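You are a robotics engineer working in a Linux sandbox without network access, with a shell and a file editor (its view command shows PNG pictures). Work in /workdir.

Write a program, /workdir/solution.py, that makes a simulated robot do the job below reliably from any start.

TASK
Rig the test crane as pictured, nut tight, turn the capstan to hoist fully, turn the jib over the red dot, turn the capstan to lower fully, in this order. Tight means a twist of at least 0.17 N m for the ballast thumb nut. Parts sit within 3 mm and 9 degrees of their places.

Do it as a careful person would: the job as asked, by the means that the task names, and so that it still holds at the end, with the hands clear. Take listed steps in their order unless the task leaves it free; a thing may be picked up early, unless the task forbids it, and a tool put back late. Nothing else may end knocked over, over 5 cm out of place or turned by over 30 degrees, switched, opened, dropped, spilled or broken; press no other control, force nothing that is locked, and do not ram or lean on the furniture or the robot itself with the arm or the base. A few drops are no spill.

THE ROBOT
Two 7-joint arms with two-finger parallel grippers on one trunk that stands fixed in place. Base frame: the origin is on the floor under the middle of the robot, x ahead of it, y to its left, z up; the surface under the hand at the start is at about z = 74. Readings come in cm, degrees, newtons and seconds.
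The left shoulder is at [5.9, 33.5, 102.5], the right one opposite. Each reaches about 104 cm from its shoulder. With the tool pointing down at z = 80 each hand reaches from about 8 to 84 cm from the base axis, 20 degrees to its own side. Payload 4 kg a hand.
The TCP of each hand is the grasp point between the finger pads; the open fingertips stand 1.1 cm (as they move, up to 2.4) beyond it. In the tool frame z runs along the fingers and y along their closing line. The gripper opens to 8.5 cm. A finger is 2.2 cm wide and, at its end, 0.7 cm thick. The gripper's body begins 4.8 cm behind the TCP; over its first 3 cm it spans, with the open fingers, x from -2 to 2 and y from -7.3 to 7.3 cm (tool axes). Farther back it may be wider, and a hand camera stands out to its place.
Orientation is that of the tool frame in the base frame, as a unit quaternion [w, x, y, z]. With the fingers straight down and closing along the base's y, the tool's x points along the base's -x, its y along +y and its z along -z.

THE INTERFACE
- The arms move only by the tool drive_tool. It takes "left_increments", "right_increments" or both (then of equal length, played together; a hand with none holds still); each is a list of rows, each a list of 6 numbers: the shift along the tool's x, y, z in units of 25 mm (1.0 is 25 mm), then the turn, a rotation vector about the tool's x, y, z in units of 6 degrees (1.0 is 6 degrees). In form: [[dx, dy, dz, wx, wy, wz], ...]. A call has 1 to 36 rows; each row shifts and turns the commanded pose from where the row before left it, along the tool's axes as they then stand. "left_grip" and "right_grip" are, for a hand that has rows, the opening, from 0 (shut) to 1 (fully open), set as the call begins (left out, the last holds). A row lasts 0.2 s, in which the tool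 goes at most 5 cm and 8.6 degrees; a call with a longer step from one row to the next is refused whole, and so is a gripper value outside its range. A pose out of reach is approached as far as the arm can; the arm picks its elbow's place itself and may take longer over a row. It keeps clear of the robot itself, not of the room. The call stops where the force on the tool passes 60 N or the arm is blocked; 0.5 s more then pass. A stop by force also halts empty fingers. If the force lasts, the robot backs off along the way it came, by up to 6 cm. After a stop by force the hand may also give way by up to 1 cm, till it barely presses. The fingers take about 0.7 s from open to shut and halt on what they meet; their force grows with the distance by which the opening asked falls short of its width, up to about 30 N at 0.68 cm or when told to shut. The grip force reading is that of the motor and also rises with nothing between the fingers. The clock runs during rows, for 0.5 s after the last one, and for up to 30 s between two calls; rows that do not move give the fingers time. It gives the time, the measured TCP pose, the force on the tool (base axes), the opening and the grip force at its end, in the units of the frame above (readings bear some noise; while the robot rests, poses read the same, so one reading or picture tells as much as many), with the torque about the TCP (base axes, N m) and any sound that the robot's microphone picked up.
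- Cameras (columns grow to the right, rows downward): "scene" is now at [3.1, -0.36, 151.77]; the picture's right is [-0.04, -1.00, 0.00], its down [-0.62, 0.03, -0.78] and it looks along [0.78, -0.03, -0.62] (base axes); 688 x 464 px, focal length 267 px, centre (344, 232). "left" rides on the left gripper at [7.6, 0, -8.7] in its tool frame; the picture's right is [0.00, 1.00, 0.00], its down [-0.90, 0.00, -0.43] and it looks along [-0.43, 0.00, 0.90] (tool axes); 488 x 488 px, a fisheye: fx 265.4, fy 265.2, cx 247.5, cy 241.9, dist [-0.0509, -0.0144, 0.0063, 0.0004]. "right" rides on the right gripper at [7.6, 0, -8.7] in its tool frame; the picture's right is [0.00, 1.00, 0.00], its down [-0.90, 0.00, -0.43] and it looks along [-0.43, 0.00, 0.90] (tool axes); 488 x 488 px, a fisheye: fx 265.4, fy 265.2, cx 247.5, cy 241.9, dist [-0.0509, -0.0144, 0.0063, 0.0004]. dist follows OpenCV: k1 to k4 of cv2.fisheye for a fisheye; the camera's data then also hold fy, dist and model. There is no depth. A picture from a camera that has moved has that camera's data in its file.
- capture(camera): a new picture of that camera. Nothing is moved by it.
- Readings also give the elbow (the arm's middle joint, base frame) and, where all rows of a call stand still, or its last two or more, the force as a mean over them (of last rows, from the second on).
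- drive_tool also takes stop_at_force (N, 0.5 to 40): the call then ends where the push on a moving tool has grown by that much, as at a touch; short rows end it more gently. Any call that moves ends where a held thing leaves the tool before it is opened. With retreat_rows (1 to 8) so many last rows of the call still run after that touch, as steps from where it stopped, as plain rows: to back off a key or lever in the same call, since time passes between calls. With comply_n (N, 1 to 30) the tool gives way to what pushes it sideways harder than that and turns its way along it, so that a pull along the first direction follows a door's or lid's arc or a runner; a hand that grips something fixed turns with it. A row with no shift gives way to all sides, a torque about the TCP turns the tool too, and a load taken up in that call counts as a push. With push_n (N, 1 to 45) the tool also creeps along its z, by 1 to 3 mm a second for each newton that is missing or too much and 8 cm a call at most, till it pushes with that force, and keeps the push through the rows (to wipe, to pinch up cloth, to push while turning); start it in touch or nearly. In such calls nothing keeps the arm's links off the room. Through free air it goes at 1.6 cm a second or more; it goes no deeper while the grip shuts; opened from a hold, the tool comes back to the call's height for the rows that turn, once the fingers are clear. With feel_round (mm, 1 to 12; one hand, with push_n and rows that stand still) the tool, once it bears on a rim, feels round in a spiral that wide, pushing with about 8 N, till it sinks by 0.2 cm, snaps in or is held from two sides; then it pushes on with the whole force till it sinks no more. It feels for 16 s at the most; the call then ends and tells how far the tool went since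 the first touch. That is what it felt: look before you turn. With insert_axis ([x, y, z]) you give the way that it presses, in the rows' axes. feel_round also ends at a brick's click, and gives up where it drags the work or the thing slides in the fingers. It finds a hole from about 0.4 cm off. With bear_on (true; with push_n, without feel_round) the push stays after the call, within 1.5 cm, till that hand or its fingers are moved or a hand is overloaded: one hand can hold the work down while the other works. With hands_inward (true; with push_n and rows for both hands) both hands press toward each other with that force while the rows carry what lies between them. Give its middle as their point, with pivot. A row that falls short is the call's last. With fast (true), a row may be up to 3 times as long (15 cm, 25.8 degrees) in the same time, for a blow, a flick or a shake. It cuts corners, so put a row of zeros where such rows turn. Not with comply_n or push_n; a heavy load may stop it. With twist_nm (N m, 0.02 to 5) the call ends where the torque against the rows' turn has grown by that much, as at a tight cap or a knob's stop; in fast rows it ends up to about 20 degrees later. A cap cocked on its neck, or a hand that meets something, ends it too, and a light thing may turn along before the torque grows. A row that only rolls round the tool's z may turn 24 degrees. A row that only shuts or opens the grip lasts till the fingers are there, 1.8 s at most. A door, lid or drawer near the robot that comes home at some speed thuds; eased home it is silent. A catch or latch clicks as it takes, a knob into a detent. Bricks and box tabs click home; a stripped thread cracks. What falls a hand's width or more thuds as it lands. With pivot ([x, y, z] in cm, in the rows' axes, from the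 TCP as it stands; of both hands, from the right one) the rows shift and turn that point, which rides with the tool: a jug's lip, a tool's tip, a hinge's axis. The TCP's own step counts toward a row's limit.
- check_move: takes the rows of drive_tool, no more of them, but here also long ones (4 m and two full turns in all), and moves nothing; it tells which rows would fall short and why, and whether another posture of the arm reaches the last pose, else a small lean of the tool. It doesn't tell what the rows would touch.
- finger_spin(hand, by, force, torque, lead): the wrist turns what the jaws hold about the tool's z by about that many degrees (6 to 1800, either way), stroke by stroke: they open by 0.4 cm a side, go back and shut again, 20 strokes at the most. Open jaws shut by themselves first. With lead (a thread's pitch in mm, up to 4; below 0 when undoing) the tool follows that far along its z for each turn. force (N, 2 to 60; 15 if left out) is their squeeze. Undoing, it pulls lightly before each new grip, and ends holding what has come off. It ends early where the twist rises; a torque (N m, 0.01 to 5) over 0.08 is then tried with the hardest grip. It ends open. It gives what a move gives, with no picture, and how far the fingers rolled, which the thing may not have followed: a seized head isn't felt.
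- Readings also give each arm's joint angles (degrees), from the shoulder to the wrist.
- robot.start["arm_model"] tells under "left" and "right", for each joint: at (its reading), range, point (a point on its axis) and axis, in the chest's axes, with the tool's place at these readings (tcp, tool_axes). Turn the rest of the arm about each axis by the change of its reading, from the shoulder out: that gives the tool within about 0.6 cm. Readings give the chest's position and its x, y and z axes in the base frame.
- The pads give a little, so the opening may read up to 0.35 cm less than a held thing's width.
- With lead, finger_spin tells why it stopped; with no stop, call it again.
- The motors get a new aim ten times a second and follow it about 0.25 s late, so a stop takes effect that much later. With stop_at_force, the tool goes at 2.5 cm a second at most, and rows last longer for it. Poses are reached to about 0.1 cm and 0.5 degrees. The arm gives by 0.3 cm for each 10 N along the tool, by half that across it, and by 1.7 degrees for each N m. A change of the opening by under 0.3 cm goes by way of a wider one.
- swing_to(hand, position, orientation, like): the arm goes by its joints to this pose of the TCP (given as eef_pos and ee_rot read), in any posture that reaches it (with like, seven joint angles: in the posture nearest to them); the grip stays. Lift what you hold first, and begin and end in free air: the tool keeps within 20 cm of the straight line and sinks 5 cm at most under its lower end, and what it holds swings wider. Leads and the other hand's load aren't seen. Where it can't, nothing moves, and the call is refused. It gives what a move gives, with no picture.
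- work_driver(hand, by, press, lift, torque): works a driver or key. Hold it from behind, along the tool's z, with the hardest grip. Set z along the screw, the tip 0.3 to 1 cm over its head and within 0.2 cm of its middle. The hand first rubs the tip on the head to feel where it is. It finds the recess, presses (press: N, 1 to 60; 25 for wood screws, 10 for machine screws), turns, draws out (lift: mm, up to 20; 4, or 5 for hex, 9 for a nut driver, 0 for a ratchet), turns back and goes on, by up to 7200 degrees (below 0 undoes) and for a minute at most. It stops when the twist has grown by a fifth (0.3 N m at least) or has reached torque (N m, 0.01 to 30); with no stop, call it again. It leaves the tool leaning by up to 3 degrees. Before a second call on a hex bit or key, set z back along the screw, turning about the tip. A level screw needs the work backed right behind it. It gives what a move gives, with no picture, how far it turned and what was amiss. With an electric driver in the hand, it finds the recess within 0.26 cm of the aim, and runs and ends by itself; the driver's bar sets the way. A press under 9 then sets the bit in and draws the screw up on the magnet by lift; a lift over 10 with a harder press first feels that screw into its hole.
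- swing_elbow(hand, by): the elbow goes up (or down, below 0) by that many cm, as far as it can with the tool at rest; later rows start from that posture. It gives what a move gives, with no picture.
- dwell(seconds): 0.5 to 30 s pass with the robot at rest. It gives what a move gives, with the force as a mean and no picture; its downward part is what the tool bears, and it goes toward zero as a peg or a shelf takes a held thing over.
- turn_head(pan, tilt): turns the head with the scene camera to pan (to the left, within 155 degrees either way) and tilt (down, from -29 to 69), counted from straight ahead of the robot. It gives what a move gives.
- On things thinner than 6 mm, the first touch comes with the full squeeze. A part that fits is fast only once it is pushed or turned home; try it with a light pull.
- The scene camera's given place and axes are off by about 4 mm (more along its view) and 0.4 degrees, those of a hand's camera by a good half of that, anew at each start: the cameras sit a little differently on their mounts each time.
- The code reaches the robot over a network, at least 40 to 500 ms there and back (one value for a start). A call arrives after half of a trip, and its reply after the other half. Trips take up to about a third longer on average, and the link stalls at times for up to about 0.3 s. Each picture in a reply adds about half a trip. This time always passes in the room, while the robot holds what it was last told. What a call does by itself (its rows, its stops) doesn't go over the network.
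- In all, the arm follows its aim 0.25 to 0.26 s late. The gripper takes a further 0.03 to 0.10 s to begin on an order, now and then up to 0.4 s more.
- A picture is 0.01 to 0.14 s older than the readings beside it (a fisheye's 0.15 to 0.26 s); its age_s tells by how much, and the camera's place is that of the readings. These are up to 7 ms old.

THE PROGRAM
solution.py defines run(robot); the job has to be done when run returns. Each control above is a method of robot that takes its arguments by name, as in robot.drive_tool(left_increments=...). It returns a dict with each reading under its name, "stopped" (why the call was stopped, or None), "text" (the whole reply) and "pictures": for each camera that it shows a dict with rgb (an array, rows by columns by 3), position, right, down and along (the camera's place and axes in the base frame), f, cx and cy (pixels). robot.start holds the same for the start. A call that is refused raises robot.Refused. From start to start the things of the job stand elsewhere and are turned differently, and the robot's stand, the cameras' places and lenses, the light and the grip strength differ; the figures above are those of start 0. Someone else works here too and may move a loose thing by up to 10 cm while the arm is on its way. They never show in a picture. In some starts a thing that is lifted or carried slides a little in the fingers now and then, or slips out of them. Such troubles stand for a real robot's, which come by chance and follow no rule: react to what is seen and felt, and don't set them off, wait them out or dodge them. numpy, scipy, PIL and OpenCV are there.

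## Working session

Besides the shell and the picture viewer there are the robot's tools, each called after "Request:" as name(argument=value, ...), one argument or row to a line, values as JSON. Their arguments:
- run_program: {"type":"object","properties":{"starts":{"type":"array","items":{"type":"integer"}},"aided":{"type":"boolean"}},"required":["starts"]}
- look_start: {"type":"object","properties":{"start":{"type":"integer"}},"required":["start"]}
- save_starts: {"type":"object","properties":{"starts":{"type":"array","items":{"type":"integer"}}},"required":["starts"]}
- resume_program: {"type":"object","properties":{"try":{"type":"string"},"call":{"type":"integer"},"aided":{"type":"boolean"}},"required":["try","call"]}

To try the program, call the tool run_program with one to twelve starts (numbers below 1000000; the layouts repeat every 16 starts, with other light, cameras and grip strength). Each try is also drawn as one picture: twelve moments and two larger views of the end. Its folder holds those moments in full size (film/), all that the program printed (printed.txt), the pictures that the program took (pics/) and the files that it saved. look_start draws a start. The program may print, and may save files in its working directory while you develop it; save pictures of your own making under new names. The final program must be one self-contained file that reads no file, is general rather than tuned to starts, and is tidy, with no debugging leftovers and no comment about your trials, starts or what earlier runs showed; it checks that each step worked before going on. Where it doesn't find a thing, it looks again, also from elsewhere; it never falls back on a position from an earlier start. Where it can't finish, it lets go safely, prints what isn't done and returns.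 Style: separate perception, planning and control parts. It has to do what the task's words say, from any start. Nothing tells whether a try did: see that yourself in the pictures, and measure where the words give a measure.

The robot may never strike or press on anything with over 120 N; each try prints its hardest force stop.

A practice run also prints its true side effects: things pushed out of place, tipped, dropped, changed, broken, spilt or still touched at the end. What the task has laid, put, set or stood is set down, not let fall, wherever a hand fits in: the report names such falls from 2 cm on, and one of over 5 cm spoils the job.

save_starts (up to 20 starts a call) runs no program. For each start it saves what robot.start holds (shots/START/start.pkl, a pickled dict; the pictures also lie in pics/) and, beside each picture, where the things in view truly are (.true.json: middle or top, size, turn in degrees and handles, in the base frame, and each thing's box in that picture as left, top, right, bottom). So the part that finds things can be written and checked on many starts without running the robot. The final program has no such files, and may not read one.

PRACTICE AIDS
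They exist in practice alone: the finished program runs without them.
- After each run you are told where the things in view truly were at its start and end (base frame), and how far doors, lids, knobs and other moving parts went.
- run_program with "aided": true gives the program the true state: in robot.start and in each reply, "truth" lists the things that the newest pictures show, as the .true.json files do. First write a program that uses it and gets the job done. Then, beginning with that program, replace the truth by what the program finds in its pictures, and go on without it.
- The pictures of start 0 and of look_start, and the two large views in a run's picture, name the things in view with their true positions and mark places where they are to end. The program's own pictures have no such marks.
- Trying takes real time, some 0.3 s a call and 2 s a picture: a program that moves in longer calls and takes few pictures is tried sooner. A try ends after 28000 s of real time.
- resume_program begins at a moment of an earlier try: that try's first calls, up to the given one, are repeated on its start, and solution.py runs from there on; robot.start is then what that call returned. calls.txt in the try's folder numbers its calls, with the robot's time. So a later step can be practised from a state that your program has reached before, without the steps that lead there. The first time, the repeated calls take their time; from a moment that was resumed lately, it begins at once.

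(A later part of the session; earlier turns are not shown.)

Request:
run_program(
  starts=[296,297,298,299,300,301,302,303,304,305,306,311],
  aided=true,
)

```text
start 296: the program ran to its end; ended at 1145 s after 809 calls; force stops 0; side effects: none; picture: runs/023_start296/film.png
truly, at the start (base frame, cm): ballast slab middle [57.2, 36.7, 74.6], turned -76.0 degrees; ballast slab middle [65.0, 10.9, 75.2], turned 175.0 degrees; ballast slab middle [71.4, 28.6, 75.2], turned -144.0 degrees; ballast thumb nut middle [72.3, 35.1, 74.7], turned -32.0 degrees; engine hood middle [41.9, 22.2, 75.6], turned 60.0 degrees; exhaust stack middle [58.9, 16.7, 76.5], turned -72.0 degrees; crane cab middle [45.9, 9.7, 75.3], turned 116.0 degrees; capstan knob middle [53.2, 8.5, 75.4], turned 70.0 degrees; capstan middle [57.5, -9.1, 82.1], turned to -0.0 degrees (shut 0.0, open 300.0); jib middle [57.5, -13.4, 83.7], turned to 0.0 degrees (shut 0.0, open 170.0); hoist rope middle [57.5, -27.3, 93.6], turned to -0.0 degrees (shut -60.0, open 60.0); hook block middle [57.5, -27.3, 80.0], slid to -0.0 (shut -0.1, open 8.2); crane test site middle [61.0, -12.5, 77.0], turned -90.0 degrees; crane parts board middle [61.0, 19.5, 74.7], turned -90.0 degrees; blue club t-shirt middle [55.5, -46.5, 77.1]; leaflet middle [86.1, 6.1, 87.3], turned -91.0 degrees
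truly, at the end (base frame, cm): ballast slab middle [49.6, -16.9, 82.5], turned -151.0 degrees; ballast slab middle [49.6, -16.9, 81.3], turned -151.0 degrees; ballast slab middle [49.6, -16.9, 83.7], turned -151.0 degrees; ballast thumb nut middle [49.7, -16.9, 85.0], turned -83.0 degrees; engine hood middle [57.4, -8.2, 82.3], turned 30.0 degrees; exhaust stack middle [58.4, -7.6, 85.0], turned 170.0 degrees; crane cab middle [61.7, -14.4, 82.7], turned 29.0 degrees; capstan knob middle [54.5, -14.1, 84.8], turned 106.0 degrees; capstan middle [54.5, -14.1, 82.1], turned to 1.4 degrees (shut 0.0, open 300.0); jib middle [58.3, -12.0, 83.7], turned to 119.4 degrees (shut 0.0, open 170.0); blue club t-shirt middle [55.5, -46.5, 77.1]; blue bench towel middle [39.5, 64.0, 75.6]; yellow duster middle [53.5, 60.9, 75.6]
truly, parts that move: capstan turns from 0 (shut) to 300 (open) degrees: -0 at the start, -0 to 299.8 on the way, 1.4 at the end; jib turns from 0 (shut) to 170 (open) degrees: 0 at the start, 0 to 120.3 on the way, 119.4 at the end; hoist rope turns from -60 (shut) to 60 (open) degrees: -0 at the start, -0.2 to 0.3 on the way, 0.1 at the end; hook block slides from -1 (shut) to 82 (open) mm: -0 at the start, -0 to 78.5 on the way, 0.4 at the end
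0 Now finding the crane.
88 Now fitting the ballast slab.
155 Now fitting the ballast slab.
225 Now fitting the ballast slab.
320 Setback: the left hand didn't get a proper hold of the ballast slab.
389 Now fitting the thumb nut.
629 Now fitting the engine hood.
704 Now fitting the exhaust stack.
785 Now fitting the cab.
814 Setback: the right hand has no free way to its aim.
889 Now fitting the capstan knob.
950 Now hoisting.
1016 Now turning the jib.
1059 Now lowering.
1137 The crane is rigged and tested.
1145 calls 809 pics 129 cpu 76

start 297: the program ran to its end; ended at 1031 s after 775 calls; force stops 0; side effects: none; picture: runs/023_start297/film.png
truly, at the start (base frame, cm): ballast slab middle [75.3, 24.6, 74.9], turned -10.0 degrees; ballast slab middle [45.9, 21.6, 74.9], turned -67.0 degrees; ballast slab middle [67.4, 12.2, 75.2], turned 42.0 degrees; ballast thumb nut middle [44.8, 27.4, 74.7], turned -30.0 degrees; engine hood middle [56.0, 10.1, 76.2], turned -111.0 degrees; exhaust stack middle [65.6, 18.5, 76.5], turned 36.0 degrees; crane cab middle [47.6, 4.4, 76.4], turned 156.0 degrees; capstan knob middle [66.0, 24.5, 75.5], turned 65.0 degrees; capstan middle [57.5, -14.1, 82.1], turned to -0.0 degrees (shut 0.0, open 300.0); jib middle [57.5, -18.4, 83.7], turned to 0.0 degrees (shut 0.0, open 170.0); hoist rope middle [57.5, -32.3, 93.6], turned to -0.0 degrees (shut -60.0, open 60.0); crane parts board middle [61.0, 14.5, 74.7], turned -90.0 degrees; hook block middle [57.5, -32.3, 80.0], slid to -0.0 (shut -0.1, open 8.2); crane test site middle [61.0, -17.5, 77.0], turned -90.0 degrees; blue club t-shirt middle [55.5, -51.5, 77.1]; leaflet middle [86.4, -3.5, 87.3], turned -88.0 degrees
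truly, at the end (base frame, cm): ballast slab middle [49.8, -22.1, 83.7], turned -149.0 degrees; ballast slab middle [49.8, -22.1, 81.3], turned -149.0 degrees; ballast slab middle [49.8, -22.1, 82.5], turned -149.0 degrees; ballast thumb nut middle [49.8, -22.1, 85.0], turned -37.0 degrees; engine hood middle [57.3, -13.2, 82.3], turned 31.0 degrees; exhaust stack middle [58.3, -12.6, 85.0], turned -110.0 degrees; crane cab middle [61.8, -19.2, 82.7], turned 31.0 degrees; capstan knob middle [54.6, -19.2, 84.8], turned 2.0 degrees; capstan middle [54.6, -19.2, 82.1], turned to 1.0 degrees (shut 0.0, open 300.0); jib middle [58.2, -17.0, 83.7], turned to 121.0 degrees (shut 0.0, open 170.0); blue bench towel middle [39.5, 59.0, 75.6]; blue club t-shirt middle [55.5, -51.5, 77.1]; yellow duster middle [53.5, 55.9, 75.6]
truly, parts that move: capstan turns from 0 (shut) to 300 (open) degrees: -0 at the start, -0 to 299.5 on the way, 1 at the end; jib turns from 0 (shut) to 170 (open) degrees: 0 at the start, 0 to 121 on the way, 121 at the end; hoist rope turns from -60 (shut) to 60 (open) degrees: -0 at the start, -0.3 to 0.3 on the way, -0.2 at the end; hook block slides from -1 (shut) to 82 (open) mm: -0 at the start, -0 to 78.4 on the way, 0.3 at the end
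0 Now finding the crane.
86 Now fitting the ballast slab.
153 Now fitting the ballast slab.
220 Now fitting the ballast slab.
293 Now fitting the thumb nut.
317 Setback: the thumb nut slipped out of the left hand.
558 Now fitting the engine hood.
633 Now fitting the exhaust stack.
707 Now fitting the cab.
764 Now fitting the capstan knob.
840 Now hoisting.
906 Now turning the jib.
947 Now lowering.
1026 The crane is rigged and tested.
1031 calls 775 pics 131 cpu 36

start 298: the program ran to its end; ended at 1191 s after 799 calls; force stops 0; side effects: none; picture: runs/023_start298/film.png
truly, at the start (base frame, cm): ballast slab middle [71.9, 18.6, 75.2], turned -35.0 degrees; ballast slab middle [65.5, 33.7, 74.6], turned -96.0 degrees; ballast slab middle [53.0, 15.3, 75.0], turned -180.0 degrees; ballast thumb nut middle [61.0, 13.6, 75.3], turned 5.0 degrees; engine hood middle [79.2, 24.8, 75.9], turned -77.0 degrees; exhaust stack middle [42.9, 4.8, 75.9], turned 6.0 degrees; crane cab middle [76.3, 32.2, 76.0], turned -34.0 degrees; capstan knob middle [53.0, 24.0, 75.4], turned 129.0 degrees; capstan middle [62.5, -14.1, 82.1], turned to -0.0 degrees (shut 0.0, open 300.0); jib middle [62.5, -18.4, 83.7], turned to 0.0 degrees (shut 0.0, open 170.0); blue bench towel middle [44.5, 59.0, 75.6]; hook block middle [62.5, -32.3, 80.0], slid to -0.0 (shut -0.1, open 8.2); crane test site middle [66.0, -17.5, 77.0], turned -90.0 degrees; yellow duster middle [58.5, 55.9, 75.6]
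truly, at the end (base frame, cm): ballast slab middle [55.0, -22.4, 82.5], turned 33.0 degrees; ballast slab middle [54.9, -22.4, 83.7], turned 33.0 degrees; ballast slab middle [54.9, -22.4, 81.3], turned -147.0 degrees; ballast thumb nut middle [55.0, -22.4, 85.0], turned 14.0 degrees; engine hood middle [62.1, -13.2, 82.3], turned 33.0 degrees; exhaust stack middle [63.1, -12.5, 85.0], turned 59.0 degrees; crane cab middle [66.8, -19.0, 82.7], turned 33.0 degrees; capstan knob middle [59.7, -19.3, 84.8], turned 169.0 degrees; capstan middle [59.7, -19.3, 82.1], turned to -0.0 degrees (shut 0.0, open 300.0); jib middle [63.2, -17.0, 83.7], turned to 123.3 degrees (shut 0.0, open 170.0); blue bench towel middle [44.5, 59.0, 75.6]; blue club t-shirt middle [60.5, -51.5, 77.1]; yellow duster middle [58.5, 55.9, 75.6]
truly, parts that move: capstan turns from 0 (shut) to 300 (open) degrees: -0 at the start, -0 to 299.6 on the way, -0 at the end; jib turns from 0 (shut) to 170 (open) degrees: 0 at the start, 0 to 123.3 on the way, 123.3 at the end; hook block slides from -1 (shut) to 82 (open) mm: -0 at the start, -0 to 78.4 on the way, -0 at the end; hoist rope turns from -60 (shut) to 60 (open) degrees: -0 at the start, -0.3 to 1 on the way, 0 at the end
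0 Now finding the crane.
122 Now fitting the ballast slab.
209 Now fitting the ballast slab.
297 Now fitting the ballast slab.
375 Now fitting the thumb nut.
399 Setback: the thumb nut slipped out of the left hand.
642 Now fitting the engine hood.
675 Setback: the engine hood slipped out of the left hand.
756 Now fitting the exhaust stack.
800 Now fitting the cab.
888 Now fitting the capstan knob.
969 Now hoisting.
1053 Now turning the jib.
1090 Now lowering.
1186 The crane is rigged and tested.
1191 calls 799 pics 134 cpu 39

start 299: the program ran to its end; ended at 1081 s after 719 calls; force stops 0; side effects: none; picture: runs/023_start299/film.png
truly, at the start (base frame, cm): ballast slab middle [66.9, 3.7, 75.2], turned -154.0 degrees; ballast slab middle [45.9, 8.3, 74.6], turned -127.0 degrees; ballast slab middle [86.2, 17.3, 74.6], turned 130.0 degrees; ballast thumb nut middle [56.0, -2.4, 75.3], turned 150.0 degrees; engine hood middle [48.8, 0.9, 75.6], turned 69.0 degrees; exhaust stack middle [64.2, -7.4, 75.9], turned 90.0 degrees; crane cab middle [67.8, 20.3, 76.0], turned -17.0 degrees; capstan knob middle [55.8, 16.1, 75.2], turned 174.0 degrees; capstan middle [62.5, -24.1, 82.1], turned to -0.0 degrees (shut 0.0, open 300.0); jib middle [62.5, -28.4, 83.7], turned to 0.0 degrees (shut 0.0, open 170.0); hoist rope middle [62.5, -42.3, 93.6], turned to -0.0 degrees (shut -60.0, open 60.0); hook block middle [62.5, -42.3, 80.0], slid to -0.0 (shut -0.1, open 8.2); crane test site middle [66.0, -27.5, 77.0], turned -90.0 degrees; crane parts board middle [66.0, 4.5, 74.7], turned -90.0 degrees; blue club t-shirt middle [60.5, -61.5, 77.1]
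truly, at the end (base frame, cm): ballast slab middle [54.6, -31.8, 82.5], turned -151.0 degrees; ballast slab middle [54.6, -31.8, 81.3], turned -151.0 degrees; ballast slab middle [54.7, -31.8, 83.7], turned 29.0 degrees; ballast thumb nut middle [54.7, -31.8, 85.0], turned 50.0 degrees; engine hood middle [62.5, -23.2, 82.3], turned 29.0 degrees; exhaust stack middle [63.5, -22.6, 85.0], turned 118.0 degrees; crane cab middle [66.8, -29.4, 82.7], turned 29.0 degrees; capstan knob middle [59.6, -29.1, 84.8], turned 107.0 degrees; capstan middle [59.6, -29.1, 82.1], turned to 1.0 degrees (shut 0.0, open 300.0); jib middle [63.3, -27.0, 83.7], turned to 118.9 degrees (shut 0.0, open 170.0); blue bench towel middle [44.5, 49.0, 75.6]; yellow duster middle [58.5, 45.9, 75.6]; blue club t-shirt middle [60.5, -61.5, 77.1]; crane test site middle [66.1, -27.5, 77.0], turned -90.0 degrees
truly, parts that move: capstan turns from 0 (shut) to 300 (open) degrees: -0 at the start, -0 to 299.4 on the way, 1 at the end; jib turns from 0 (shut) to 170 (open) degrees: 0 at the start, 0 to 121.7 on the way, 118.9 at the end; hoist rope turns from -60 (shut) to 60 (open) degrees: -0 at the start, -0.2 to 1 on the way, 0.2 at the end; hook block slides from -1 (shut) to 82 (open) mm: -0 at the start, -0 to 78.4 on the way, 0.3 at the end
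0 Now finding the crane.
100 Now fitting the ballast slab.
157 Now fitting the ballast slab.
283 Now fitting the ballast slab.
380 Now fitting the thumb nut.
588 Now fitting the engine hood.
636 Now fitting the exhaust stack.
687 Now fitting the cab.
775 Now fitting the capstan knob.
863 Now hoisting.
938 Now turning the jib.
986 Now lowering.
1075 The crane is rigged and tested.
1081 calls 719 pics 111 cpu 28

start 300: the program ran to its end; ended at 1109 s after 691 calls; force stops 0; side effects: none; picture: runs/023_start300/film.png
truly, at the start (base frame, cm): ballast slab middle [72.4, 30.7, 75.1], turned -13.0 degrees; ballast slab middle [65.9, 30.6, 75.1], turned 166.0 degrees; ballast slab middle [46.6, 16.1, 75.0], turned 102.0 degrees; ballast thumb nut middle [57.5, 38.3, 74.7], turned 19.0 degrees; engine hood middle [39.0, 24.4, 75.6], turned 12.0 degrees; exhaust stack middle [69.0, 18.2, 76.5], turned 172.0 degrees; crane cab middle [54.6, 29.6, 76.6], turned -116.0 degrees; capstan knob middle [51.1, 23.7, 75.5], turned 122.0 degrees; capstan middle [57.5, -9.1, 82.1], turned to -0.0 degrees (shut 0.0, open 300.0); jib middle [57.5, -13.4, 83.7], turned to 0.0 degrees (shut 0.0, open 170.0); hoist rope middle [57.5, -27.3, 93.6], turned to -0.0 degrees (shut -60.0, open 60.0); hook block middle [57.5, -27.3, 80.0], slid to -0.0 (shut -0.1, open 8.2); crane test site middle [61.0, -12.5, 77.0], turned -90.0 degrees; crane parts board middle [61.0, 19.5, 74.7], turned -90.0 degrees; blue club t-shirt middle [55.5, -46.5, 77.1]
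truly, at the end (base frame, cm): ballast slab middle [49.7, -17.0, 83.7], turned 30.0 degrees; ballast slab middle [49.8, -17.0, 82.5], turned 30.0 degrees; ballast slab middle [49.7, -17.0, 81.3], turned 30.0 degrees; ballast thumb nut middle [49.7, -17.0, 85.0], turned 18.0 degrees; engine hood middle [57.3, -8.2, 82.3], turned 30.0 degrees; exhaust stack middle [58.3, -7.6, 85.0], turned 48.0 degrees; crane cab middle [61.7, -14.3, 82.7], turned 30.0 degrees; capstan knob middle [54.6, -14.2, 84.8], turned 65.0 degrees; capstan middle [54.6, -14.2, 82.1], turned to 0.8 degrees (shut 0.0, open 300.0); jib middle [58.3, -12.0, 83.7], turned to 120.3 degrees (shut 0.0, open 170.0); blue club t-shirt middle [55.5, -46.5, 77.1]; blue bench towel middle [39.5, 64.0, 75.6]; yellow duster middle [53.5, 60.9, 75.6]
truly, parts that move: capstan turns from 0 (shut) to 300 (open) degrees: -0 at the start, -0 to 299.2 on the way, 0.8 at the end; jib turns from 0 (shut) to 170 (open) degrees: 0 at the start, 0 to 120.3 on the way, 120.3 at the end; hoist rope turns from -60 (shut) to 60 (open) degrees: -0 at the start, -0.2 to 0.3 on the way, 0.2 at the end; hook block slides from -1 (shut) to 82 (open) mm: -0 at the start, -0 to 78.3 on the way, 0.2 at the end
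0 Now finding the crane.
88 Now fitting the ballast slab.
165 Now fitting the ballast slab.
247 Now fitting the ballast slab.
328 Now fitting the thumb nut.
570 Now fitting the engine hood.
657 Now fitting the exhaust stack.
746 Now fitting the cab.
827 Now fitting the capstan knob.
909 Now hoisting.
983 Now turning the jib.
1020 Now lowering.
1104 The crane is rigged and tested.
1109 calls 691 pics 122 cpu 36

start 301: the program ran to its end; ended at 1112 s after 729 calls; force stops 0; side effects: none; picture: runs/023_start301/film.png
truly, at the start (base frame, cm): ballast slab middle [41.3, 33.1, 74.6], turned -136.0 degrees; ballast slab middle [79.0, 29.1, 75.1], turned -95.0 degrees; ballast slab middle [86.7, 36.3, 74.6], turned -61.0 degrees; ballast thumb nut middle [46.7, 17.3, 74.7], turned 28.0 degrees; engine hood middle [70.8, 40.0, 75.6], turned -169.0 degrees; exhaust stack middle [67.7, 9.9, 76.5], turned 165.0 degrees; crane cab middle [48.6, 10.6, 76.0], turned -85.0 degrees; capstan knob middle [56.4, 9.4, 75.5], turned 80.0 degrees; capstan middle [62.5, -9.1, 82.1], turned to -0.0 degrees (shut 0.0, open 300.0); jib middle [62.5, -13.4, 83.7], turned to 0.0 degrees (shut 0.0, open 170.0); hoist rope middle [62.5, -27.3, 93.6], turned to -0.0 degrees (shut -60.0, open 60.0); hook block middle [62.5, -27.3, 80.0], slid to -0.0 (shut -0.1, open 8.2); crane test site middle [66.0, -12.5, 77.0], turned -90.0 degrees; crane parts board middle [66.0, 19.5, 74.7], turned -90.0 degrees
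truly, at the end (base frame, cm): ballast slab middle [54.6, -16.8, 81.3], turned -151.0 degrees; ballast slab middle [54.6, -16.8, 82.5], turned -152.0 degrees; ballast slab middle [54.6, -16.8, 83.7], turned 28.0 degrees; ballast thumb nut middle [54.6, -16.8, 85.0], turned 25.0 degrees; engine hood middle [62.4, -8.2, 82.3], turned 29.0 degrees; exhaust stack middle [63.5, -7.6, 85.0], turned -79.0 degrees; crane cab middle [66.7, -14.4, 82.7], turned 28.0 degrees; capstan knob middle [59.5, -14.1, 84.8], turned 99.0 degrees; capstan middle [59.5, -14.1, 82.1], turned to 1.3 degrees (shut 0.0, open 300.0); jib middle [63.3, -12.0, 83.7], turned to 118.6 degrees (shut 0.0, open 170.0); blue bench towel middle [44.5, 64.0, 75.6]; blue club t-shirt middle [60.5, -46.5, 77.1]; yellow duster middle [58.5, 60.8, 75.6]
truly, parts that move: capstan turns from 0 (shut) to 300 (open) degrees: -0 at the start, -0 to 299 on the way, 1.3 at the end; jib turns from 0 (shut) to 170 (open) degrees: 0 at the start, 0 to 121.8 on the way, 118.6 at the end; hoist rope turns from -60 (shut) to 60 (open) degrees: -0 at the start, -0.3 to 1 on the way, 0.1 at the end; hook block slides from -1 (shut) to 82 (open) mm: -0 at the start, -0 to 78.3 on the way, 0.3 at the end
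0 Now finding the crane.
109 Now fitting the ballast slab.
189 Now fitting the ballast slab.
273 Now fitting the ballast slab.
365 Now fitting the thumb nut.
579 Now fitting the engine hood.
668 Now fitting the exhaust stack.
762 Now fitting the cab.
809 Now fitting the capstan knob.
894 Now hoisting.
979 Now turning the jib.
1021 Now lowering.
1107 The crane is rigged and tested.
1112 calls 729 pics 118 cpu 31

start 302: the program ran to its end; ended at 1074 s after 702 calls; force stops 0; side effects: none; picture: runs/023_start302/film.png
truly, at the start (base frame, cm): ballast slab middle [49.4, 16.9, 74.6], turned 16.0 degrees; ballast slab middle [51.1, 37.4, 74.6], turned -148.0 degrees; ballast slab middle [66.8, 39.0, 74.6], turned -44.0 degrees; ballast thumb nut middle [55.4, 24.6, 75.3], turned 17.0 degrees; engine hood middle [72.1, 27.4, 76.2], turned 122.0 degrees; exhaust stack middle [80.4, 13.3, 75.9], turned 38.0 degrees; crane cab middle [47.9, 26.0, 76.0], turned -76.0 degrees; capstan knob middle [63.5, 13.8, 75.5], turned 110.0 degrees; capstan middle [62.5, -9.1, 82.1], turned to -0.0 degrees (shut 0.0, open 300.0); jib middle [62.5, -13.4, 83.7], turned to 0.0 degrees (shut 0.0, open 170.0); hoist rope middle [62.5, -27.3, 93.6], turned to -0.0 degrees (shut -60.0, open 60.0); hook block middle [62.5, -27.3, 80.0], slid to -0.0 (shut -0.1, open 8.2); crane test site middle [66.0, -12.5, 77.0], turned -90.0 degrees; crane parts board middle [66.0, 19.5, 74.7], turned -90.0 degrees; blue club t-shirt middle [60.5, -46.5, 77.1]
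truly, at the end (base frame, cm): ballast slab middle [54.6, -17.0, 81.3], turned -150.0 degrees; ballast slab middle [54.7, -17.0, 82.5], turned 30.0 degrees; ballast slab middle [54.6, -17.0, 83.7], turned 30.0 degrees; ballast thumb nut middle [54.7, -17.0, 85.0], turned -136.0 degrees; engine hood middle [62.3, -8.2, 82.3], turned 29.0 degrees; exhaust stack middle [63.4, -7.6, 85.0], turned -48.0 degrees; crane cab middle [66.7, -14.3, 82.7], turned 30.0 degrees; capstan knob middle [59.6, -14.2, 84.8], turned 143.0 degrees; capstan middle [59.6, -14.2, 82.1], turned to 0.8 degrees (shut 0.0, open 300.0); jib middle [63.2, -12.0, 83.7], turned to 120.0 degrees (shut 0.0, open 170.0); blue bench towel middle [44.5, 64.0, 75.6]; blue club t-shirt middle [60.5, -46.5, 77.1]; yellow duster middle [58.5, 60.8, 75.6]
truly, parts that move: capstan turns from 0 (shut) to 300 (open) degrees: -0 at the start, -0 to 300 on the way, 0.8 at the end; jib turns from 0 (shut) to 170 (open) degrees: 0 at the start, 0 to 120 on the way, 120 at the end; hoist rope turns from -60 (shut) to 60 (open) degrees: -0 at the start, -0.1 to 0.2 on the way, 0.2 at the end; hook block slides from -1 (shut) to 82 (open) mm: -0 at the start, -0 to 78.5 on the way, 0.2 at the end
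0 Now finding the crane.
89 Now fitting the ballast slab.
162 Now fitting the ballast slab.
238 Now fitting the ballast slab.
306 Now fitting the thumb nut.
551 Now fitting the engine hood.
632 Now fitting the exhaust stack.
719 Now fitting the cab.
795 Now fitting the capstan knob.
868 Now hoisting.
944 Now turning the jib.
984 Now lowering.
1068 The crane is rigged and tested.
1074 calls 702 pics 122 cpu 35

start 303: the program ran to its end; ended at 1133 s after 738 calls; force stops 0; side effects: none; picture: runs/023_start303/film.png
truly, at the start (base frame, cm): ballast slab middle [71.3, 35.4, 74.6], turned -89.0 degrees; ballast slab middle [42.5, 35.3, 74.6], turned 54.0 degrees; ballast slab middle [57.0, 11.0, 75.2], turned -95.0 degrees; ballast thumb nut middle [63.2, 28.4, 75.3], turned -117.0 degrees; engine hood middle [50.5, 25.8, 76.2], turned 178.0 degrees; exhaust stack middle [49.0, 19.5, 76.5], turned 164.0 degrees; crane cab middle [59.6, 22.8, 76.6], turned 86.0 degrees; capstan knob middle [72.6, 27.1, 75.5], turned 11.0 degrees; capstan middle [57.5, -9.1, 82.1], turned to -0.0 degrees (shut 0.0, open 300.0); jib middle [57.5, -13.4, 83.7], turned to 0.0 degrees (shut 0.0, open 170.0); hoist rope middle [57.5, -27.3, 93.6], turned to -0.0 degrees (shut -60.0, open 60.0); hook block middle [57.5, -27.3, 80.0], slid to -0.0 (shut -0.1, open 8.2); crane test site middle [61.0, -12.5, 77.0], turned -90.0 degrees; crane parts board middle [61.0, 19.5, 74.7], turned -90.0 degrees; blue club t-shirt middle [55.5, -46.5, 77.1]
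truly, at the end (base frame, cm): ballast slab middle [49.7, -17.0, 83.7], turned -150.0 degrees; ballast slab middle [49.7, -17.0, 82.5], turned 30.0 degrees; ballast slab middle [49.7, -17.0, 81.3], turned -150.0 degrees; ballast thumb nut middle [49.7, -17.0, 85.0], turned -85.0 degrees; engine hood middle [57.3, -8.2, 82.3], turned 30.0 degrees; exhaust stack middle [58.4, -7.6, 85.0], turned -137.0 degrees; crane cab middle [61.7, -14.3, 82.7], turned 30.0 degrees; capstan knob middle [54.6, -14.2, 84.8], turned 127.0 degrees; capstan middle [54.6, -14.2, 82.1], turned to 0.5 degrees (shut 0.0, open 300.0); jib middle [58.3, -12.0, 83.7], turned to 120.2 degrees (shut 0.0, open 170.0); blue club t-shirt middle [55.5, -46.5, 77.1]; blue bench towel middle [39.5, 64.0, 75.6]; yellow duster middle [53.5, 60.9, 75.6]
truly, parts that move: capstan turns from 0 (shut) to 300 (open) degrees: -0 at the start, -0 to 299.1 on the way, 0.5 at the end; jib turns from 0 (shut) to 170 (open) degrees: 0 at the start, 0 to 120.2 on the way, 120.2 at the end; hoist rope turns from -60 (shut) to 60 (open) degrees: -0 at the start, -0.2 to 0.4 on the way, 0 at the end; hook block slides from -1 (shut) to 82 (open) mm: -0 at the start, -0 to 78.3 on the way, 0.1 at the end
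0 Now finding the crane.
90 Now fitting the ballast slab.
169 Now fitting the ballast slab.
252 Now fitting the ballast slab.
333 Now fitting the thumb nut.
582 Now fitting the engine hood.
671 Now fitting the exhaust stack.
758 Now fitting the cab.
846 Now fitting the capstan knob.
932 Now hoisting.
1004 Now turning the jib.
1043 Now lowering.
1126 The crane is rigged and tested.
1133 calls 738 pics 121 cpu 35

start 304: the program ran to its end; ended at 999 s after 658 calls; force stops 0; side effects: none; picture: runs/023_start304/film.png
truly, at the start (base frame, cm): ballast slab middle [70.3, 23.1, 75.2], turned -77.0 degrees; ballast slab middle [78.9, 13.3, 75.1], turned 43.0 degrees; ballast slab middle [61.4, 22.7, 75.2], turned -125.0 degrees; ballast thumb nut middle [54.7, 16.5, 75.3], turned -48.0 degrees; engine hood middle [77.4, 23.6, 76.2], turned -2.0 degrees; exhaust stack middle [67.6, 17.0, 76.5], turned -147.0 degrees; crane cab middle [54.3, 23.8, 76.6], turned -95.0 degrees; capstan knob middle [50.2, 8.2, 74.9], turned -119.0 degrees; capstan middle [62.5, -14.1, 82.1], turned to -0.0 degrees (shut 0.0, open 300.0); jib middle [62.5, -18.4, 83.7], turned to 0.0 degrees (shut 0.0, open 170.0); crane parts board middle [66.0, 14.5, 74.7], turned -90.0 degrees; hook block middle [62.5, -32.3, 80.0], slid to -0.0 (shut -0.1, open 8.2); crane test site middle [66.0, -17.5, 77.0], turned -90.0 degrees; yellow duster middle [58.5, 55.9, 75.6]; blue bench towel middle [44.5, 59.0, 75.6]
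truly, at the end (base frame, cm): ballast slab middle [54.9, -22.2, 82.5], turned -149.0 degrees; ballast slab middle [54.8, -22.2, 83.7], turned -149.0 degrees; ballast slab middle [54.8, -22.2, 81.3], turned -149.0 degrees; ballast thumb nut middle [54.9, -22.2, 85.0], turned -49.0 degrees; engine hood middle [62.2, -13.2, 82.3], turned 32.0 degrees; exhaust stack middle [63.2, -12.6, 85.0], turned 93.0 degrees; crane cab middle [66.8, -19.2, 82.7], turned 32.0 degrees; capstan knob middle [59.6, -19.3, 84.8], turned -86.0 degrees; capstan middle [59.6, -19.3, 82.1], turned to 0.9 degrees (shut 0.0, open 300.0); jib middle [63.2, -17.0, 83.7], turned to 121.8 degrees (shut 0.0, open 170.0); blue bench towel middle [44.5, 59.0, 75.6]; blue club t-shirt middle [60.5, -51.5, 77.1]; yellow duster middle [58.5, 55.9, 75.6]
truly, parts that move: capstan turns from 0 (shut) to 300 (open) degrees: -0 at the start, -0 to 298.5 on the way, 0.9 at the end; jib turns from 0 (shut) to 170 (open) degrees: 0 at the start, 0 to 121.8 on the way, 121.8 at the end; hook block slides from -1 (shut) to 82 (open) mm: -0 at the start, -0 to 78.1 on the way, 0.2 at the end; hoist rope turns from -60 (shut) to 60 (open) degrees: -0 at the start, -0.2 to 0.5 on the way, -0.2 at the end
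0 Now finding the crane.
76 Now fitting the ballast slab.
144 Now fitting the ballast slab.
213 Now fitting the ballast slab.
294 Now fitting the thumb nut.
536 Now fitting the engine hood.
616 Now fitting the exhaust stack.
696 Now fitting the cab.
768 Now fitting the capstan knob.
804 Now hoisting.
878 Now turning the jib.
917 Now lowering.
995 The crane is rigged and tested.
999 calls 658 pics 116 cpu 31

start 305: the program ran to its end; ended at 1154 s after 838 calls; force stops 0; side effects: none; picture: runs/023_start305/film.png
truly, at the start (base frame, cm): ballast slab middle [53.6, 33.7, 74.6], turned 50.0 degrees; ballast slab middle [66.7, 17.5, 75.2], turned -35.0 degrees; ballast slab middle [78.1, 29.1, 75.2], turned 156.0 degrees; ballast thumb nut middle [71.1, 39.3, 74.7], turned 19.0 degrees; engine hood middle [43.4, 8.8, 75.6], turned 63.0 degrees; exhaust stack middle [59.9, 8.2, 75.9], turned -127.0 degrees; crane cab middle [70.7, 29.3, 76.6], turned -98.0 degrees; capstan knob middle [74.7, 13.1, 75.5], turned -82.0 degrees; capstan middle [62.5, -9.1, 82.1], turned to -0.0 degrees (shut 0.0, open 300.0); jib middle [62.5, -13.4, 83.7], turned to 0.0 degrees (shut 0.0, open 170.0); hoist rope middle [62.5, -27.3, 93.6], turned to -0.0 degrees (shut -60.0, open 60.0); hook block middle [62.5, -27.3, 80.0], slid to -0.0 (shut -0.1, open 8.2); crane parts board middle [66.0, 19.5, 74.7], turned -90.0 degrees; crane test site middle [66.0, -12.5, 77.0], turned -90.0 degrees
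truly, at the end (base frame, cm): ballast slab middle [54.6, -17.0, 82.5], turned -150.0 degrees; ballast slab middle [54.7, -16.9, 81.3], turned 30.0 degrees; ballast slab middle [54.6, -17.0, 83.7], turned -150.0 degrees; ballast thumb nut middle [54.7, -17.0, 85.0], turned -136.0 degrees; engine hood middle [62.3, -8.2, 82.3], turned 30.0 degrees; exhaust stack middle [63.4, -7.6, 85.0], turned 103.0 degrees; crane cab middle [66.7, -14.3, 82.7], turned 30.0 degrees; capstan knob middle [59.6, -14.2, 84.8], turned -47.0 degrees; capstan middle [59.6, -14.2, 82.1], turned to 1.0 degrees (shut 0.0, open 300.0); jib middle [63.2, -12.0, 83.7], turned to 120.1 degrees (shut 0.0, open 170.0); blue bench towel middle [44.5, 64.0, 75.6]; blue club t-shirt middle [60.5, -46.5, 77.1]; yellow duster middle [58.5, 60.9, 75.6]
truly, parts that move: capstan turns from 0 (shut) to 300 (open) degrees: -0 at the start, -0 to 298.8 on the way, 1 at the end; jib turns from 0 (shut) to 170 (open) degrees: 0 at the start, 0 to 120.1 on the way, 120.1 at the end; hoist rope turns from -60 (shut) to 60 (open) degrees: -0 at the start, -0.2 to 0.1 on the way, -0.1 at the end; hook block slides from -1 (shut) to 82 (open) mm: -0 at the start, -0 to 78.2 on the way, 0.3 at the end
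0 Now finding the crane.
98 Now fitting the ballast slab.
170 Now fitting the ballast slab.
262 Now fitting the ballast slab.
329 Setback: the ballast slab slipped out of the right hand.
380 Now fitting the thumb nut.
628 Now fitting the engine hood.
675 Now fitting the exhaust stack.
737 Setback: the exhaust stack slipped out of the right hand.
782 Now fitting the cab.
865 Now fitting the capstan knob.
943 Now hoisting.
1020 Now turning the jib.
1060 Now lowering.
1149 The crane is rigged and tested.
1154 calls 838 pics 132 cpu 36

start 306: the program ran to its end; ended at 1114 s after 633 calls; force stops 0; side effects: none; picture: runs/023_start306/film.png
truly, at the start (base frame, cm): ballast slab middle [76.9, 40.3, 74.6], turned -178.0 degrees; ballast slab middle [59.7, 8.3, 75.1], turned -76.0 degrees; ballast slab middle [52.4, 21.4, 75.0], turned -155.0 degrees; ballast thumb nut middle [54.8, 38.6, 74.7], turned -135.0 degrees; engine hood middle [75.1, 25.4, 76.2], turned 143.0 degrees; exhaust stack middle [81.8, 27.3, 75.9], turned 10.0 degrees; crane cab middle [77.5, 16.5, 76.6], turned -9.0 degrees; capstan knob middle [48.5, 30.9, 74.9], turned 165.0 degrees; capstan middle [62.5, -9.1, 82.1], turned to -0.0 degrees (shut 0.0, open 300.0); jib middle [62.5, -13.4, 83.7], turned to 0.0 degrees (shut 0.0, open 170.0); crane parts board middle [66.0, 19.5, 74.7], turned -90.0 degrees; hook block middle [62.5, -27.3, 80.0], slid to -0.0 (shut -0.1, open 8.2); yellow duster middle [58.5, 60.9, 75.6]; crane test site middle [66.0, -12.5, 77.0], turned -90.0 degrees; blue bench towel middle [44.5, 64.0, 75.6]
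truly, at the end (base frame, cm): ballast slab middle [58.4, -4.9, 83.7], turned -73.0 degrees; ballast slab middle [58.4, -4.8, 81.3], turned 107.0 degrees; ballast slab middle [58.4, -4.8, 82.5], turned 107.0 degrees; ballast thumb nut middle [58.4, -4.9, 85.0], turned -28.0 degrees; engine hood middle [65.1, -14.3, 82.3], turned -74.0 degrees; exhaust stack middle [65.5, -15.5, 85.0], turned 32.0 degrees; crane cab middle [58.1, -17.2, 82.7], turned -74.0 degrees; capstan knob middle [60.0, -10.2, 84.8], turned 0.0 degrees; capstan middle [60.0, -10.2, 82.1], turned to 299.0 degrees (shut 0.0, open 300.0); jib middle [61.2, -14.3, 83.7], turned to 11.8 degrees (shut 0.0, open 170.0); blue bench towel middle [44.5, 64.0, 75.6]; hook block middle [65.0, -27.7, 87.9], slid to 7.83 (shut -0.1, open 8.2); blue club t-shirt middle [60.5, -46.5, 77.1]; yellow duster middle [58.5, 60.9, 75.6]
truly, parts that move: capstan turns from 0 (shut) to 300 (open) degrees: -0 at the start, -0 to 299.1 on the way, 299 at the end; jib turns from 0 (shut) to 170 (open) degrees: 0 at the start, 0 to 11.8 on the way, 11.8 at the end; hook block slides from -1 (shut) to 82 (open) mm: -0 at the start, -0 to 78.3 on the way, 78.3 at the end; hoist rope turns from -60 (shut) to 60 (open) degrees: -0 at the start, -0.1 to 0.1 on the way, -0.1 at the end
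0 Now finding the crane.
101 Now fitting the ballast slab.
184 Now fitting the ballast slab.
263 Now fitting the ballast slab.
354 Now fitting the thumb nut.
613 Now fitting the engine hood.
701 Now fitting the exhaust stack.
805 Now fitting the cab.
900 Now fitting the capstan knob.
992 Now hoisting.
1074 Now turning the jib.
1102 Setback: the ballast slab slipped out of the right hand.
1105 Setback: the right hand fell short of its aim.
1109 Setback: the right hand fell short of its aim.
1109 Not done: turning the jib and all after it, since the right hand fell short of its aim.
1114 calls 633 pics 110 cpu 33

start 311: the program ran to its end; ended at 1395 s after 822 calls; force stops 0; side effects: none; picture: runs/023_start311/film.png
truly, at the start (base frame, cm): ballast slab middle [47.4, 27.9, 74.6], turned -113.0 degrees; ballast slab middle [71.5, 15.7, 75.2], turned -6.0 degrees; ballast slab middle [81.2, 31.7, 74.6], turned 110.0 degrees; ballast thumb nut middle [79.9, 8.8, 75.2], turned 73.0 degrees; engine hood middle [60.7, 19.1, 76.2], turned -15.0 degrees; exhaust stack middle [52.6, 20.5, 75.9], turned 63.0 degrees; crane cab middle [64.5, 32.8, 75.3], turned -147.0 degrees; capstan knob middle [79.3, 24.8, 75.3], turned -165.0 degrees; capstan middle [62.5, -9.1, 82.1], turned to -0.0 degrees (shut 0.0, open 300.0); jib middle [62.5, -13.4, 83.7], turned to 0.0 degrees (shut 0.0, open 170.0); hoist rope middle [62.5, -27.3, 93.6], turned to -0.0 degrees (shut -60.0, open 60.0); hook block middle [62.5, -27.3, 80.0], slid to -0.0 (shut -0.1, open 8.2); crane test site middle [66.0, -12.5, 77.0], turned -90.0 degrees; crane parts board middle [66.0, 19.5, 74.7], turned -90.0 degrees; blue club t-shirt middle [60.5, -46.5, 77.1]
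truly, at the end (base frame, cm): ballast slab middle [54.7, -17.0, 81.3], turned -149.0 degrees; ballast slab middle [54.7, -17.0, 82.5], turned 30.0 degrees; ballast slab middle [54.7, -17.0, 83.7], turned -150.0 degrees; ballast thumb nut middle [54.8, -17.1, 85.0], turned 21.0 degrees; engine hood middle [62.3, -8.2, 82.3], turned 31.0 degrees; exhaust stack middle [63.3, -7.6, 85.0], turned -54.0 degrees; crane cab middle [66.8, -14.3, 82.7], turned 31.0 degrees; capstan knob middle [59.6, -14.2, 84.8], turned 143.0 degrees; capstan middle [59.6, -14.2, 82.1], turned to -0.0 degrees (shut 0.0, open 300.0); jib middle [63.3, -12.0, 83.7], turned to 120.6 degrees (shut 0.0, open 170.0); blue bench towel middle [44.5, 64.0, 75.6]; blue club t-shirt middle [60.5, -46.5, 77.1]; yellow duster middle [58.5, 60.9, 75.6]
truly, parts that move: capstan turns from 0 (shut) to 300 (open) degrees: -0 at the start, -0 to 299.7 on the way, -0 at the end; jib turns from 0 (shut) to 170 (open) degrees: 0 at the start, 0 to 120.6 on the way, 120.6 at the end; hoist rope turns from -60 (shut) to 60 (open) degrees: -0 at the start, -0.1 to 0.1 on the way, 0 at the end; hook block slides from -1 (shut) to 82 (open) mm: -0 at the start, -0 to 78.5 on the way, -0 at the end
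0 Now finding the crane.
113 Now fitting the ballast slab.
199 Now fitting the ballast slab.
292 Now fitting the ballast slab.
396 Now fitting the thumb nut.
737 Now fitting the engine hood.
834 Now fitting the exhaust stack.
932 Now fitting the cab.
1039 Now fitting the capstan knob.
1141 Now hoisting.
1235 Now turning the jib.
1280 Now lowering.
1389 The crane is rigged and tested.
1394 calls 822 pics 126 cpu 37
```

```bash
cd /workdir && tail -32 runs/023_start306/log.txt | cut -c1-700; echo; grep -n -B6 -A3 "Setback" runs/023_start296/log.txt | cut -c1-420
```

```text
609 t=1077.6 cpu=0.0 look_over>views>_look>look capture r  PIC 109
610 t=1077.6 cpu=0.1 look_over>views>way>can_follow check_move r increm=3 every row is in reach
611 t=1082.0 cpu=0.0 way_to_dot>look_over>views>travel drive_tool r increm=13 grip=0.12 -> [55.65, -6.19, 99.03, -0.15, 0.05, 52.36] F[0.2, 0.1, 0.5] M[0.0, -0.01, -0.01] w0.99 j[12, 41, -33, 62, 22, 81, 9] right joints allow a turn about the tool's z of: [210.0, -180.0]
612 t=1082.0 cpu=0.0 look_over>views>_look>look capture r  PIC 110
   * refind crane [62.47, -12.49, 80.69] yaw -90.0 tilt 0.0 ERR [-0.03, 0.01, -0.01] tyaw 0.0 ttilt None score 1055.5 col 0.98 rim 0.81 shown 0.83
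   * refind red dot [75.29, -5.11, 75.33] yaw 0.0 tilt 0.0 score 47.6 col 1.00 rim 0.98 shown 1.00
613 t=1082.0 cpu=0.2 come_down>go>way>can_follow check_move r increm=5 every row is in reach
614 t=1087.7 cpu=0.0 slew>come_down>go>travel drive_tool r increm=19 grip=0.87 -> [62.51, -3.44, 91.17, -0.0, -0.16, -90.16] F[-0.6, -0.5, 0.2] M[0.02, -0.03, 0.03] w7.34 j[27, 51, 0, 50, 0, 77, -117] right joints allow a turn about the tool's z of: [70.0, -320.0]
615 t=1089.0 cpu=0.0 slew>come_down>go>travel drive_tool r increm=2 -> [62.5, -3.54, 88.03, -0.0, -0.16, -90.16] F[0.2, 0.4, 0.5] M[-0.03, 0.01, 0.01] w7.34 j[27, 52, 0, 53, 0, 73, -117] right joints allow a turn about the tool's z of: [70.0, -320.0]
616 t=1090.2 cpu=0.0 slew>come_down>settle drive_tool r increm=2 -> [62.6, -3.39, 86.55, 0.08, 0.24, -89.6] F[0.2, 0.7, 0.2] M[0.03, -0.03, -0.04] w7.39 j[27, 54, 0, 54, 0, 72, -116] right joints allow a turn about the tool's z of: [70.0, -320.0]
617 t=1091.3 cpu=0.0 slew>come_down>settle drive_tool r increm=1 -> [62.58, -3.51, 86.56, 0.08, 0.24, -90.16] F[0.1, -0.7, 0.3] M[-0.03, 0.02, -0.03] w7.39 j[27, 53, 0, 54, 0, 72, -117] right joints allow a turn about the tool's z of: [70.0, -320.0]
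618 t=1092.3 cpu=0.0 slew>come_down>settle drive_tool r increm=1 -> [62.43, -3.51, 86.6, 0.08, -0.24, -90.16] F[-0.6, 0.1, 1.2] M[0.0, -0.01, -0.03] w7.39 j[27, 53, 0, 55, 0, 71, -117] right joints allow a turn about the tool's z of: [70.0, -320.0]
619 t=1093.4 cpu=0.0 slew>come_down>settle drive_tool r increm=1 -> [62.45, -3.4, 86.44, 0.08, -0.24, -90.16] F[0.4, -0.9, -0.4] M[0.02, 0.0, -0.01] w7.36 j[27, 53, 0, 55, 0, 70, -117] right joints allow a turn about the tool's z of: [70.0, -320.0]
620 t=1095.6 cpu=0.0 slew>come_down>feel drive_tool r increm=7 stop_a=4.0 -> [62.54, -3.5, 84.09, 0.08, 0.24, -89.68] F[-0.4, 0.7, -0.1] M[-0.01, -0.02, 0.02] w7.36 j[26, 55, -1, 56, 0, 68, -117] right joints allow a turn about the tool's z of: [70.0, -320.0]
621 t=1096.8 cpu=0.0 slew>come_down>settle drive_tool r increm=2 -> [62.48, -3.49, 84.05, 0.08, 0.24, -90.16] F[0.2, -1.3, -0.1] M[-0.04, -0.03, 0.01] w7.36 j[27, 55, 0, 56, 0, 68, -117] right joints allow a turn about the tool's z of: [70.0, -320.0]
622 t=1099.1 cpu=0.0 slew>grip>set_fingers drive_tool r increm=1 grip=0.0 -> [62.52, -3.48, 84.09, 0.08, -0.08, -90.08] F[0.5, 0.1, 0.5] M[-0.02, 0.28, 0.05] w5.81 j[27, 55, 0, 56, 0, 68, -118] right joints allow a turn about the tool's z of: [70.0, -320.0]
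623 t=1100.2 cpu=0.0 slew>ease drive_tool r increm=1 -> [62.52, -3.48, 84.09, 0.08, -0.08, -90.08] F[-0.2, 0.5, 0.1] M[0.02, -0.65, -0.05] w5.81 j[27, 55, 0, 56, 0, 68, -118] right joints allow a turn about the tool's z of: [70.0, -320.0]
624 t=1102.0 cpu=0.0 slew drive_tool r increm=36 stop_a=15.0 -> [61.08, -3.59, 84.08, -0.14, -0.34, -80.76] F[-1.6, -0.8, 1.4] M[-0.07, 0.34, -0.09] w5.79 j[27, 53, -2, 60, 2, 65, -110] right joints allow a turn about the tool's z of: [90.0, -310.0]|stopped in row 5 (right hand): the held thing left the tool; the commanded pose is now the measured one
##### Setback: the ballast slab slipped out of the right hand.
625 t=1103.4 cpu=0.0 empty_hand>withdraw drive_tool r increm=3 -> [60.83, -3.93, 84.26, -0.55, -0.29, -81.08] F[-4.2, -4.1, -2.6] M[0.01, -0.36, -0.45] w5.87 j[27, 52, -2, 61, 2, 65, -110] right joints allow a turn about the tool's z of: [90.0, -310.0]|stopped in row 3 (right hand): the held thing left the tool; the commanded pose is now the measured one
626 t=1103.4 cpu=0.0 look_over>views>way>can_follow check_move r increm=2 every row is in reach
627 t=1105.1 cpu=0.0 way_to_dot>look_over>views>travel drive_tool r increm=7 grip=0.12 -> [60.48, -3.92, 85.0, -1.06, 1.05, -80.51] F[-1.5, -1.7, -3.0] M[0.07, 0.0, -0.14] w5.87 j[27, 52, -1, 59, 1, 68, -109] right joints allow a turn about the tool's z of: [90.0, -310.0]|stopped in row 3 (right hand): the held thing left the tool; the commanded pose is now the measured one
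##### Setback: the right hand fell short of its aim.
628 t=1106.5 cpu=0.0 empty_hand>withdraw drive_tool r increm=3 -> [60.15, -4.34, 86.06, -2.18, 2.57, -79.77] F[1.2, -1.3, -18.4] M[0.03, -0.18, 0.05] w5.87 j[27, 52, -1, 57, 1, 73, -108] right joints allow a turn about the tool's z of: [80.0, -310.0]
629 t=1106.5 cpu=0.0 look_over>views>way>can_follow check_move r increm=2 every row is in reach
630 t=1108.6 cpu=0.0 way_to_dot>look_over>views>travel drive_tool r increm=6 grip=0.12 -> [60.51, -4.36, 94.62, -0.47, -0.21, -79.13] F[0.2, -0.4, 0.1] M[0.03, 0.07, -0.01] w1.00 j[27, 46, -1, 53, 1, 79, -107] right joints allow a turn about the tool's z of: [80.0, -310.0]|stopped in row 4 (right hand): the held thing left the tool; the commanded pose is now the measured one
##### Setback: the right hand fell short of its aim.
##### Not done: turning the jib and all after it, since the right hand fell short of its aim.
631 t=1108.6 cpu=0.0 park>go>way>can_follow check_move r increm=3 every row is in reach
632 t=1112.5 cpu=0.0 retire>park>go>travel drive_tool r increm=12 -> [33.98, -41.91, 103.88, -0.23, 0.23, -0.11] F[0.3, -1.1, 0.0] M[-0.04, 0.0, -0.01] w1.00 j[-23, 0, -5, 108, 0, 72, 17] right joints allow a turn about the tool's z of: [190.0, -150.0]
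633 t=1113.8 cpu=0.0 retire>park>reset_posture>swing swing_to r positi=[34.0, -42.0, 104.0] -> [34.01, -41.98, 103.97, -0.23, 0.23, -0.11] F[-0.4, 0.2, 0.5] M[-0.01, 0.01, 0.04] w1.00 j[-23, 0, -5, 108, 0, 72, 17] 
##### calls 633 pics 110 cpu 33

303-   * judge ballast slab [71.33, 28.57, 75.28] yaw 35.7 tilt 0.1 ERR [-0.07, -0.03, 0.08] tyaw -144.0 ttilt 0 score 31.3 col 0.98 rim 0.80 shown 1.00
304-240 t=313.2 cpu=0.1 advance>relay>pick>settle drive_tool l increm=2 -> [69.91, 26.7, 80.34, 11.94, -3.41, -144.52] F[0.0, -0.2, 0.2] M[-0.03, 0.02, -0.03] w8.00 j[-4, 63, -39, 58, 50, 72, 108] left joints allow a turn about the tool's z of: [70.0, -330.0]
305-241 t=313.9 cpu=0.0 advance>relay>pick>settle drive_tool l increm=1 -> [70.01, 26.77, 80.31, 12.15, -3.38, -144.88] F[0.1, 0.1, -0.1] M[-0.01, 0.02, -0.02] w8.00 j[-3, 63, -39, 58, 50, 72, 108] left joints allow a turn about the tool's z of: [70.0, -330.0]
306-242 t=316.1 cpu=0.0 advance>relay>pick>feel drive_tool l increm=8 stop_a=4.0 -> [70.19, 27.41, 77.32, 12.43, -3.55, -145.1] F[-0.3, 0.5, 0.0] M[-0.03, -0.02, 0.0] w8.00 j[-4, 65, -38, 59, 51, 70, 108] left joints allow a turn about the tool's z of: [70.0, -330.0]
307-243 t=318.1 cpu=0.0 relay>pick>grip>set_fingers drive_tool l increm=1 grip=0.0 -> [70.4, 27.19, 78.04, 12.31, -4.33, -145.21] F[0.6, -2.7, 9.4] M[0.0, -0.04, -0.01] w0.00 j[-4, 65, -38, 60, 51, 69, 108] left joints allow a turn about the tool's z of: [70.0, -330.0]
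308-244 t=320.0 cpu=0.0 relay>pick>grip>set_fingers drive_tool l increm=1 grip=0.86 -> [70.38, 27.22, 78.04, 12.31, -4.33, -145.21] F[0.2, 0.3, 0.1] M[0.02, 0.04, 0.01] w7.36 j[-4, 65, -38, 60, 51, 69, 108] left joints allow a turn about the tool's z of: [70.0, -330.0]
309:##### Setback: the left hand didn't get a proper hold of the ballast slab.
310-245 t=321.2 cpu=0.0 fit>fetch>empty_hand>withdraw drive_tool l increm=3 -> [70.04, 26.72, 80.21, 12.32, -3.98, -145.32] F[-0.2, 0.1, 0.6] M[0.02, 0.04, 0.01] w7.36 j[-3, 63, -39, 59, 50, 72, 108] left joints allow a turn about the tool's z of: [70.0, -330.0]
311-246 t=321.2 cpu=0.0 inspect>views>way>can_follow check_move l increm=2 every row is in reach
312-247 t=323.3 cpu=0.0 advance>inspect>views>travel drive_tool l increm=7 grip=0.12 -> [66.85, 34.29, 84.33, -0.01, 0.26, -123.79] F[-0.4, 0.1, 0.5] M[-0.04, -0.01, 0.01] w1.00 j[-19, 58, -42, 63, 37, 71, 103] left joints allow a turn about the tool's z of: [80.0, -330.0]
--
660-539 t=814.3 cpu=0.1 set_down>go>way>can_follow check_move r increm=7 right hand would fall short: row 4, 5, 6, 7 (row 4: joint 6, 7 at its end (1 is at the shoulder); short by 0.1 cm and 6.0 degrees; another posture of the arm reaches the last pose)
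661-540 t=814.3 cpu=0.0 set_down>go>way>can_follow check_move r increm=7 right hand would fall short: row 3, 4, 5, 6, 7 (row 3: joint 6, 7 at its end (1 is at the shoulder); short by 0.1 cm and 12.0 degrees; another posture of the arm reaches the last pose)
662-541 t=814.3 cpu=0.1 set_down>go>way>can_follow check_move r increm=7 right hand would fall short: row 2, 3, 4, 5, 6, 7 (row 2: the arm would meet the robot's body; short by 1.0 cm and 7.0 degrees; another posture of the arm reaches the last pose)
663-542 t=814.3 cpu=0.0 set_down>go>way>can_follow check_move r increm=7 right hand would fall short: row 3, 4, 5, 6, 7 (row 3: joint 6, 7 at its end (1 is at the shoulder); short by 3.7 cm and 25.0 degrees; another posture of the arm reaches the last pose)
664-543 t=814.3 cpu=0.1 set_down>go>way>can_follow check_move r increm=7 right hand would fall short: row 5, 6, 7 (row 5: joint 6, 7 at its end (1 is at the shoulder); short by 3.5 cm and 24.0 degrees; another posture of the arm reaches the last pose)
665-544 t=814.3 cpu=0.0 set_down>go>way>can_follow check_move r increm=8 right hand would fall short: row 5, 6, 7, 8 (row 5: joint 6, 7 at its end (1 is at the shoulder); short by 3.7 cm and 26.0 degrees; another posture of the arm reaches the last pose)
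666:##### Setback: the right hand has no free way to its aim.
667-545 t=817.0 cpu=0.0 fit>fetch>empty_hand>feel drive_tool r increm=7 stop_a=5.0 -> [37.82, 0.83, 86.16, 0.18, 0.14, 73.01] F[0.1, -0.5, -0.5] M[-0.02, 0.0, -0.01] w3.83 j[88, 53, 75, 99, 125, -72, -105] right joints allow a turn about the tool's z of: [80.0, -320.0]
668-546 t=817.0 cpu=0.0 fetch>empty_hand>way>can_follow check_move r increm=5 every row is in reach
669-547 t=817.0 cpu=0.0 set_down>go>way>can_follow check_move r increm=4 every row is in reach
```

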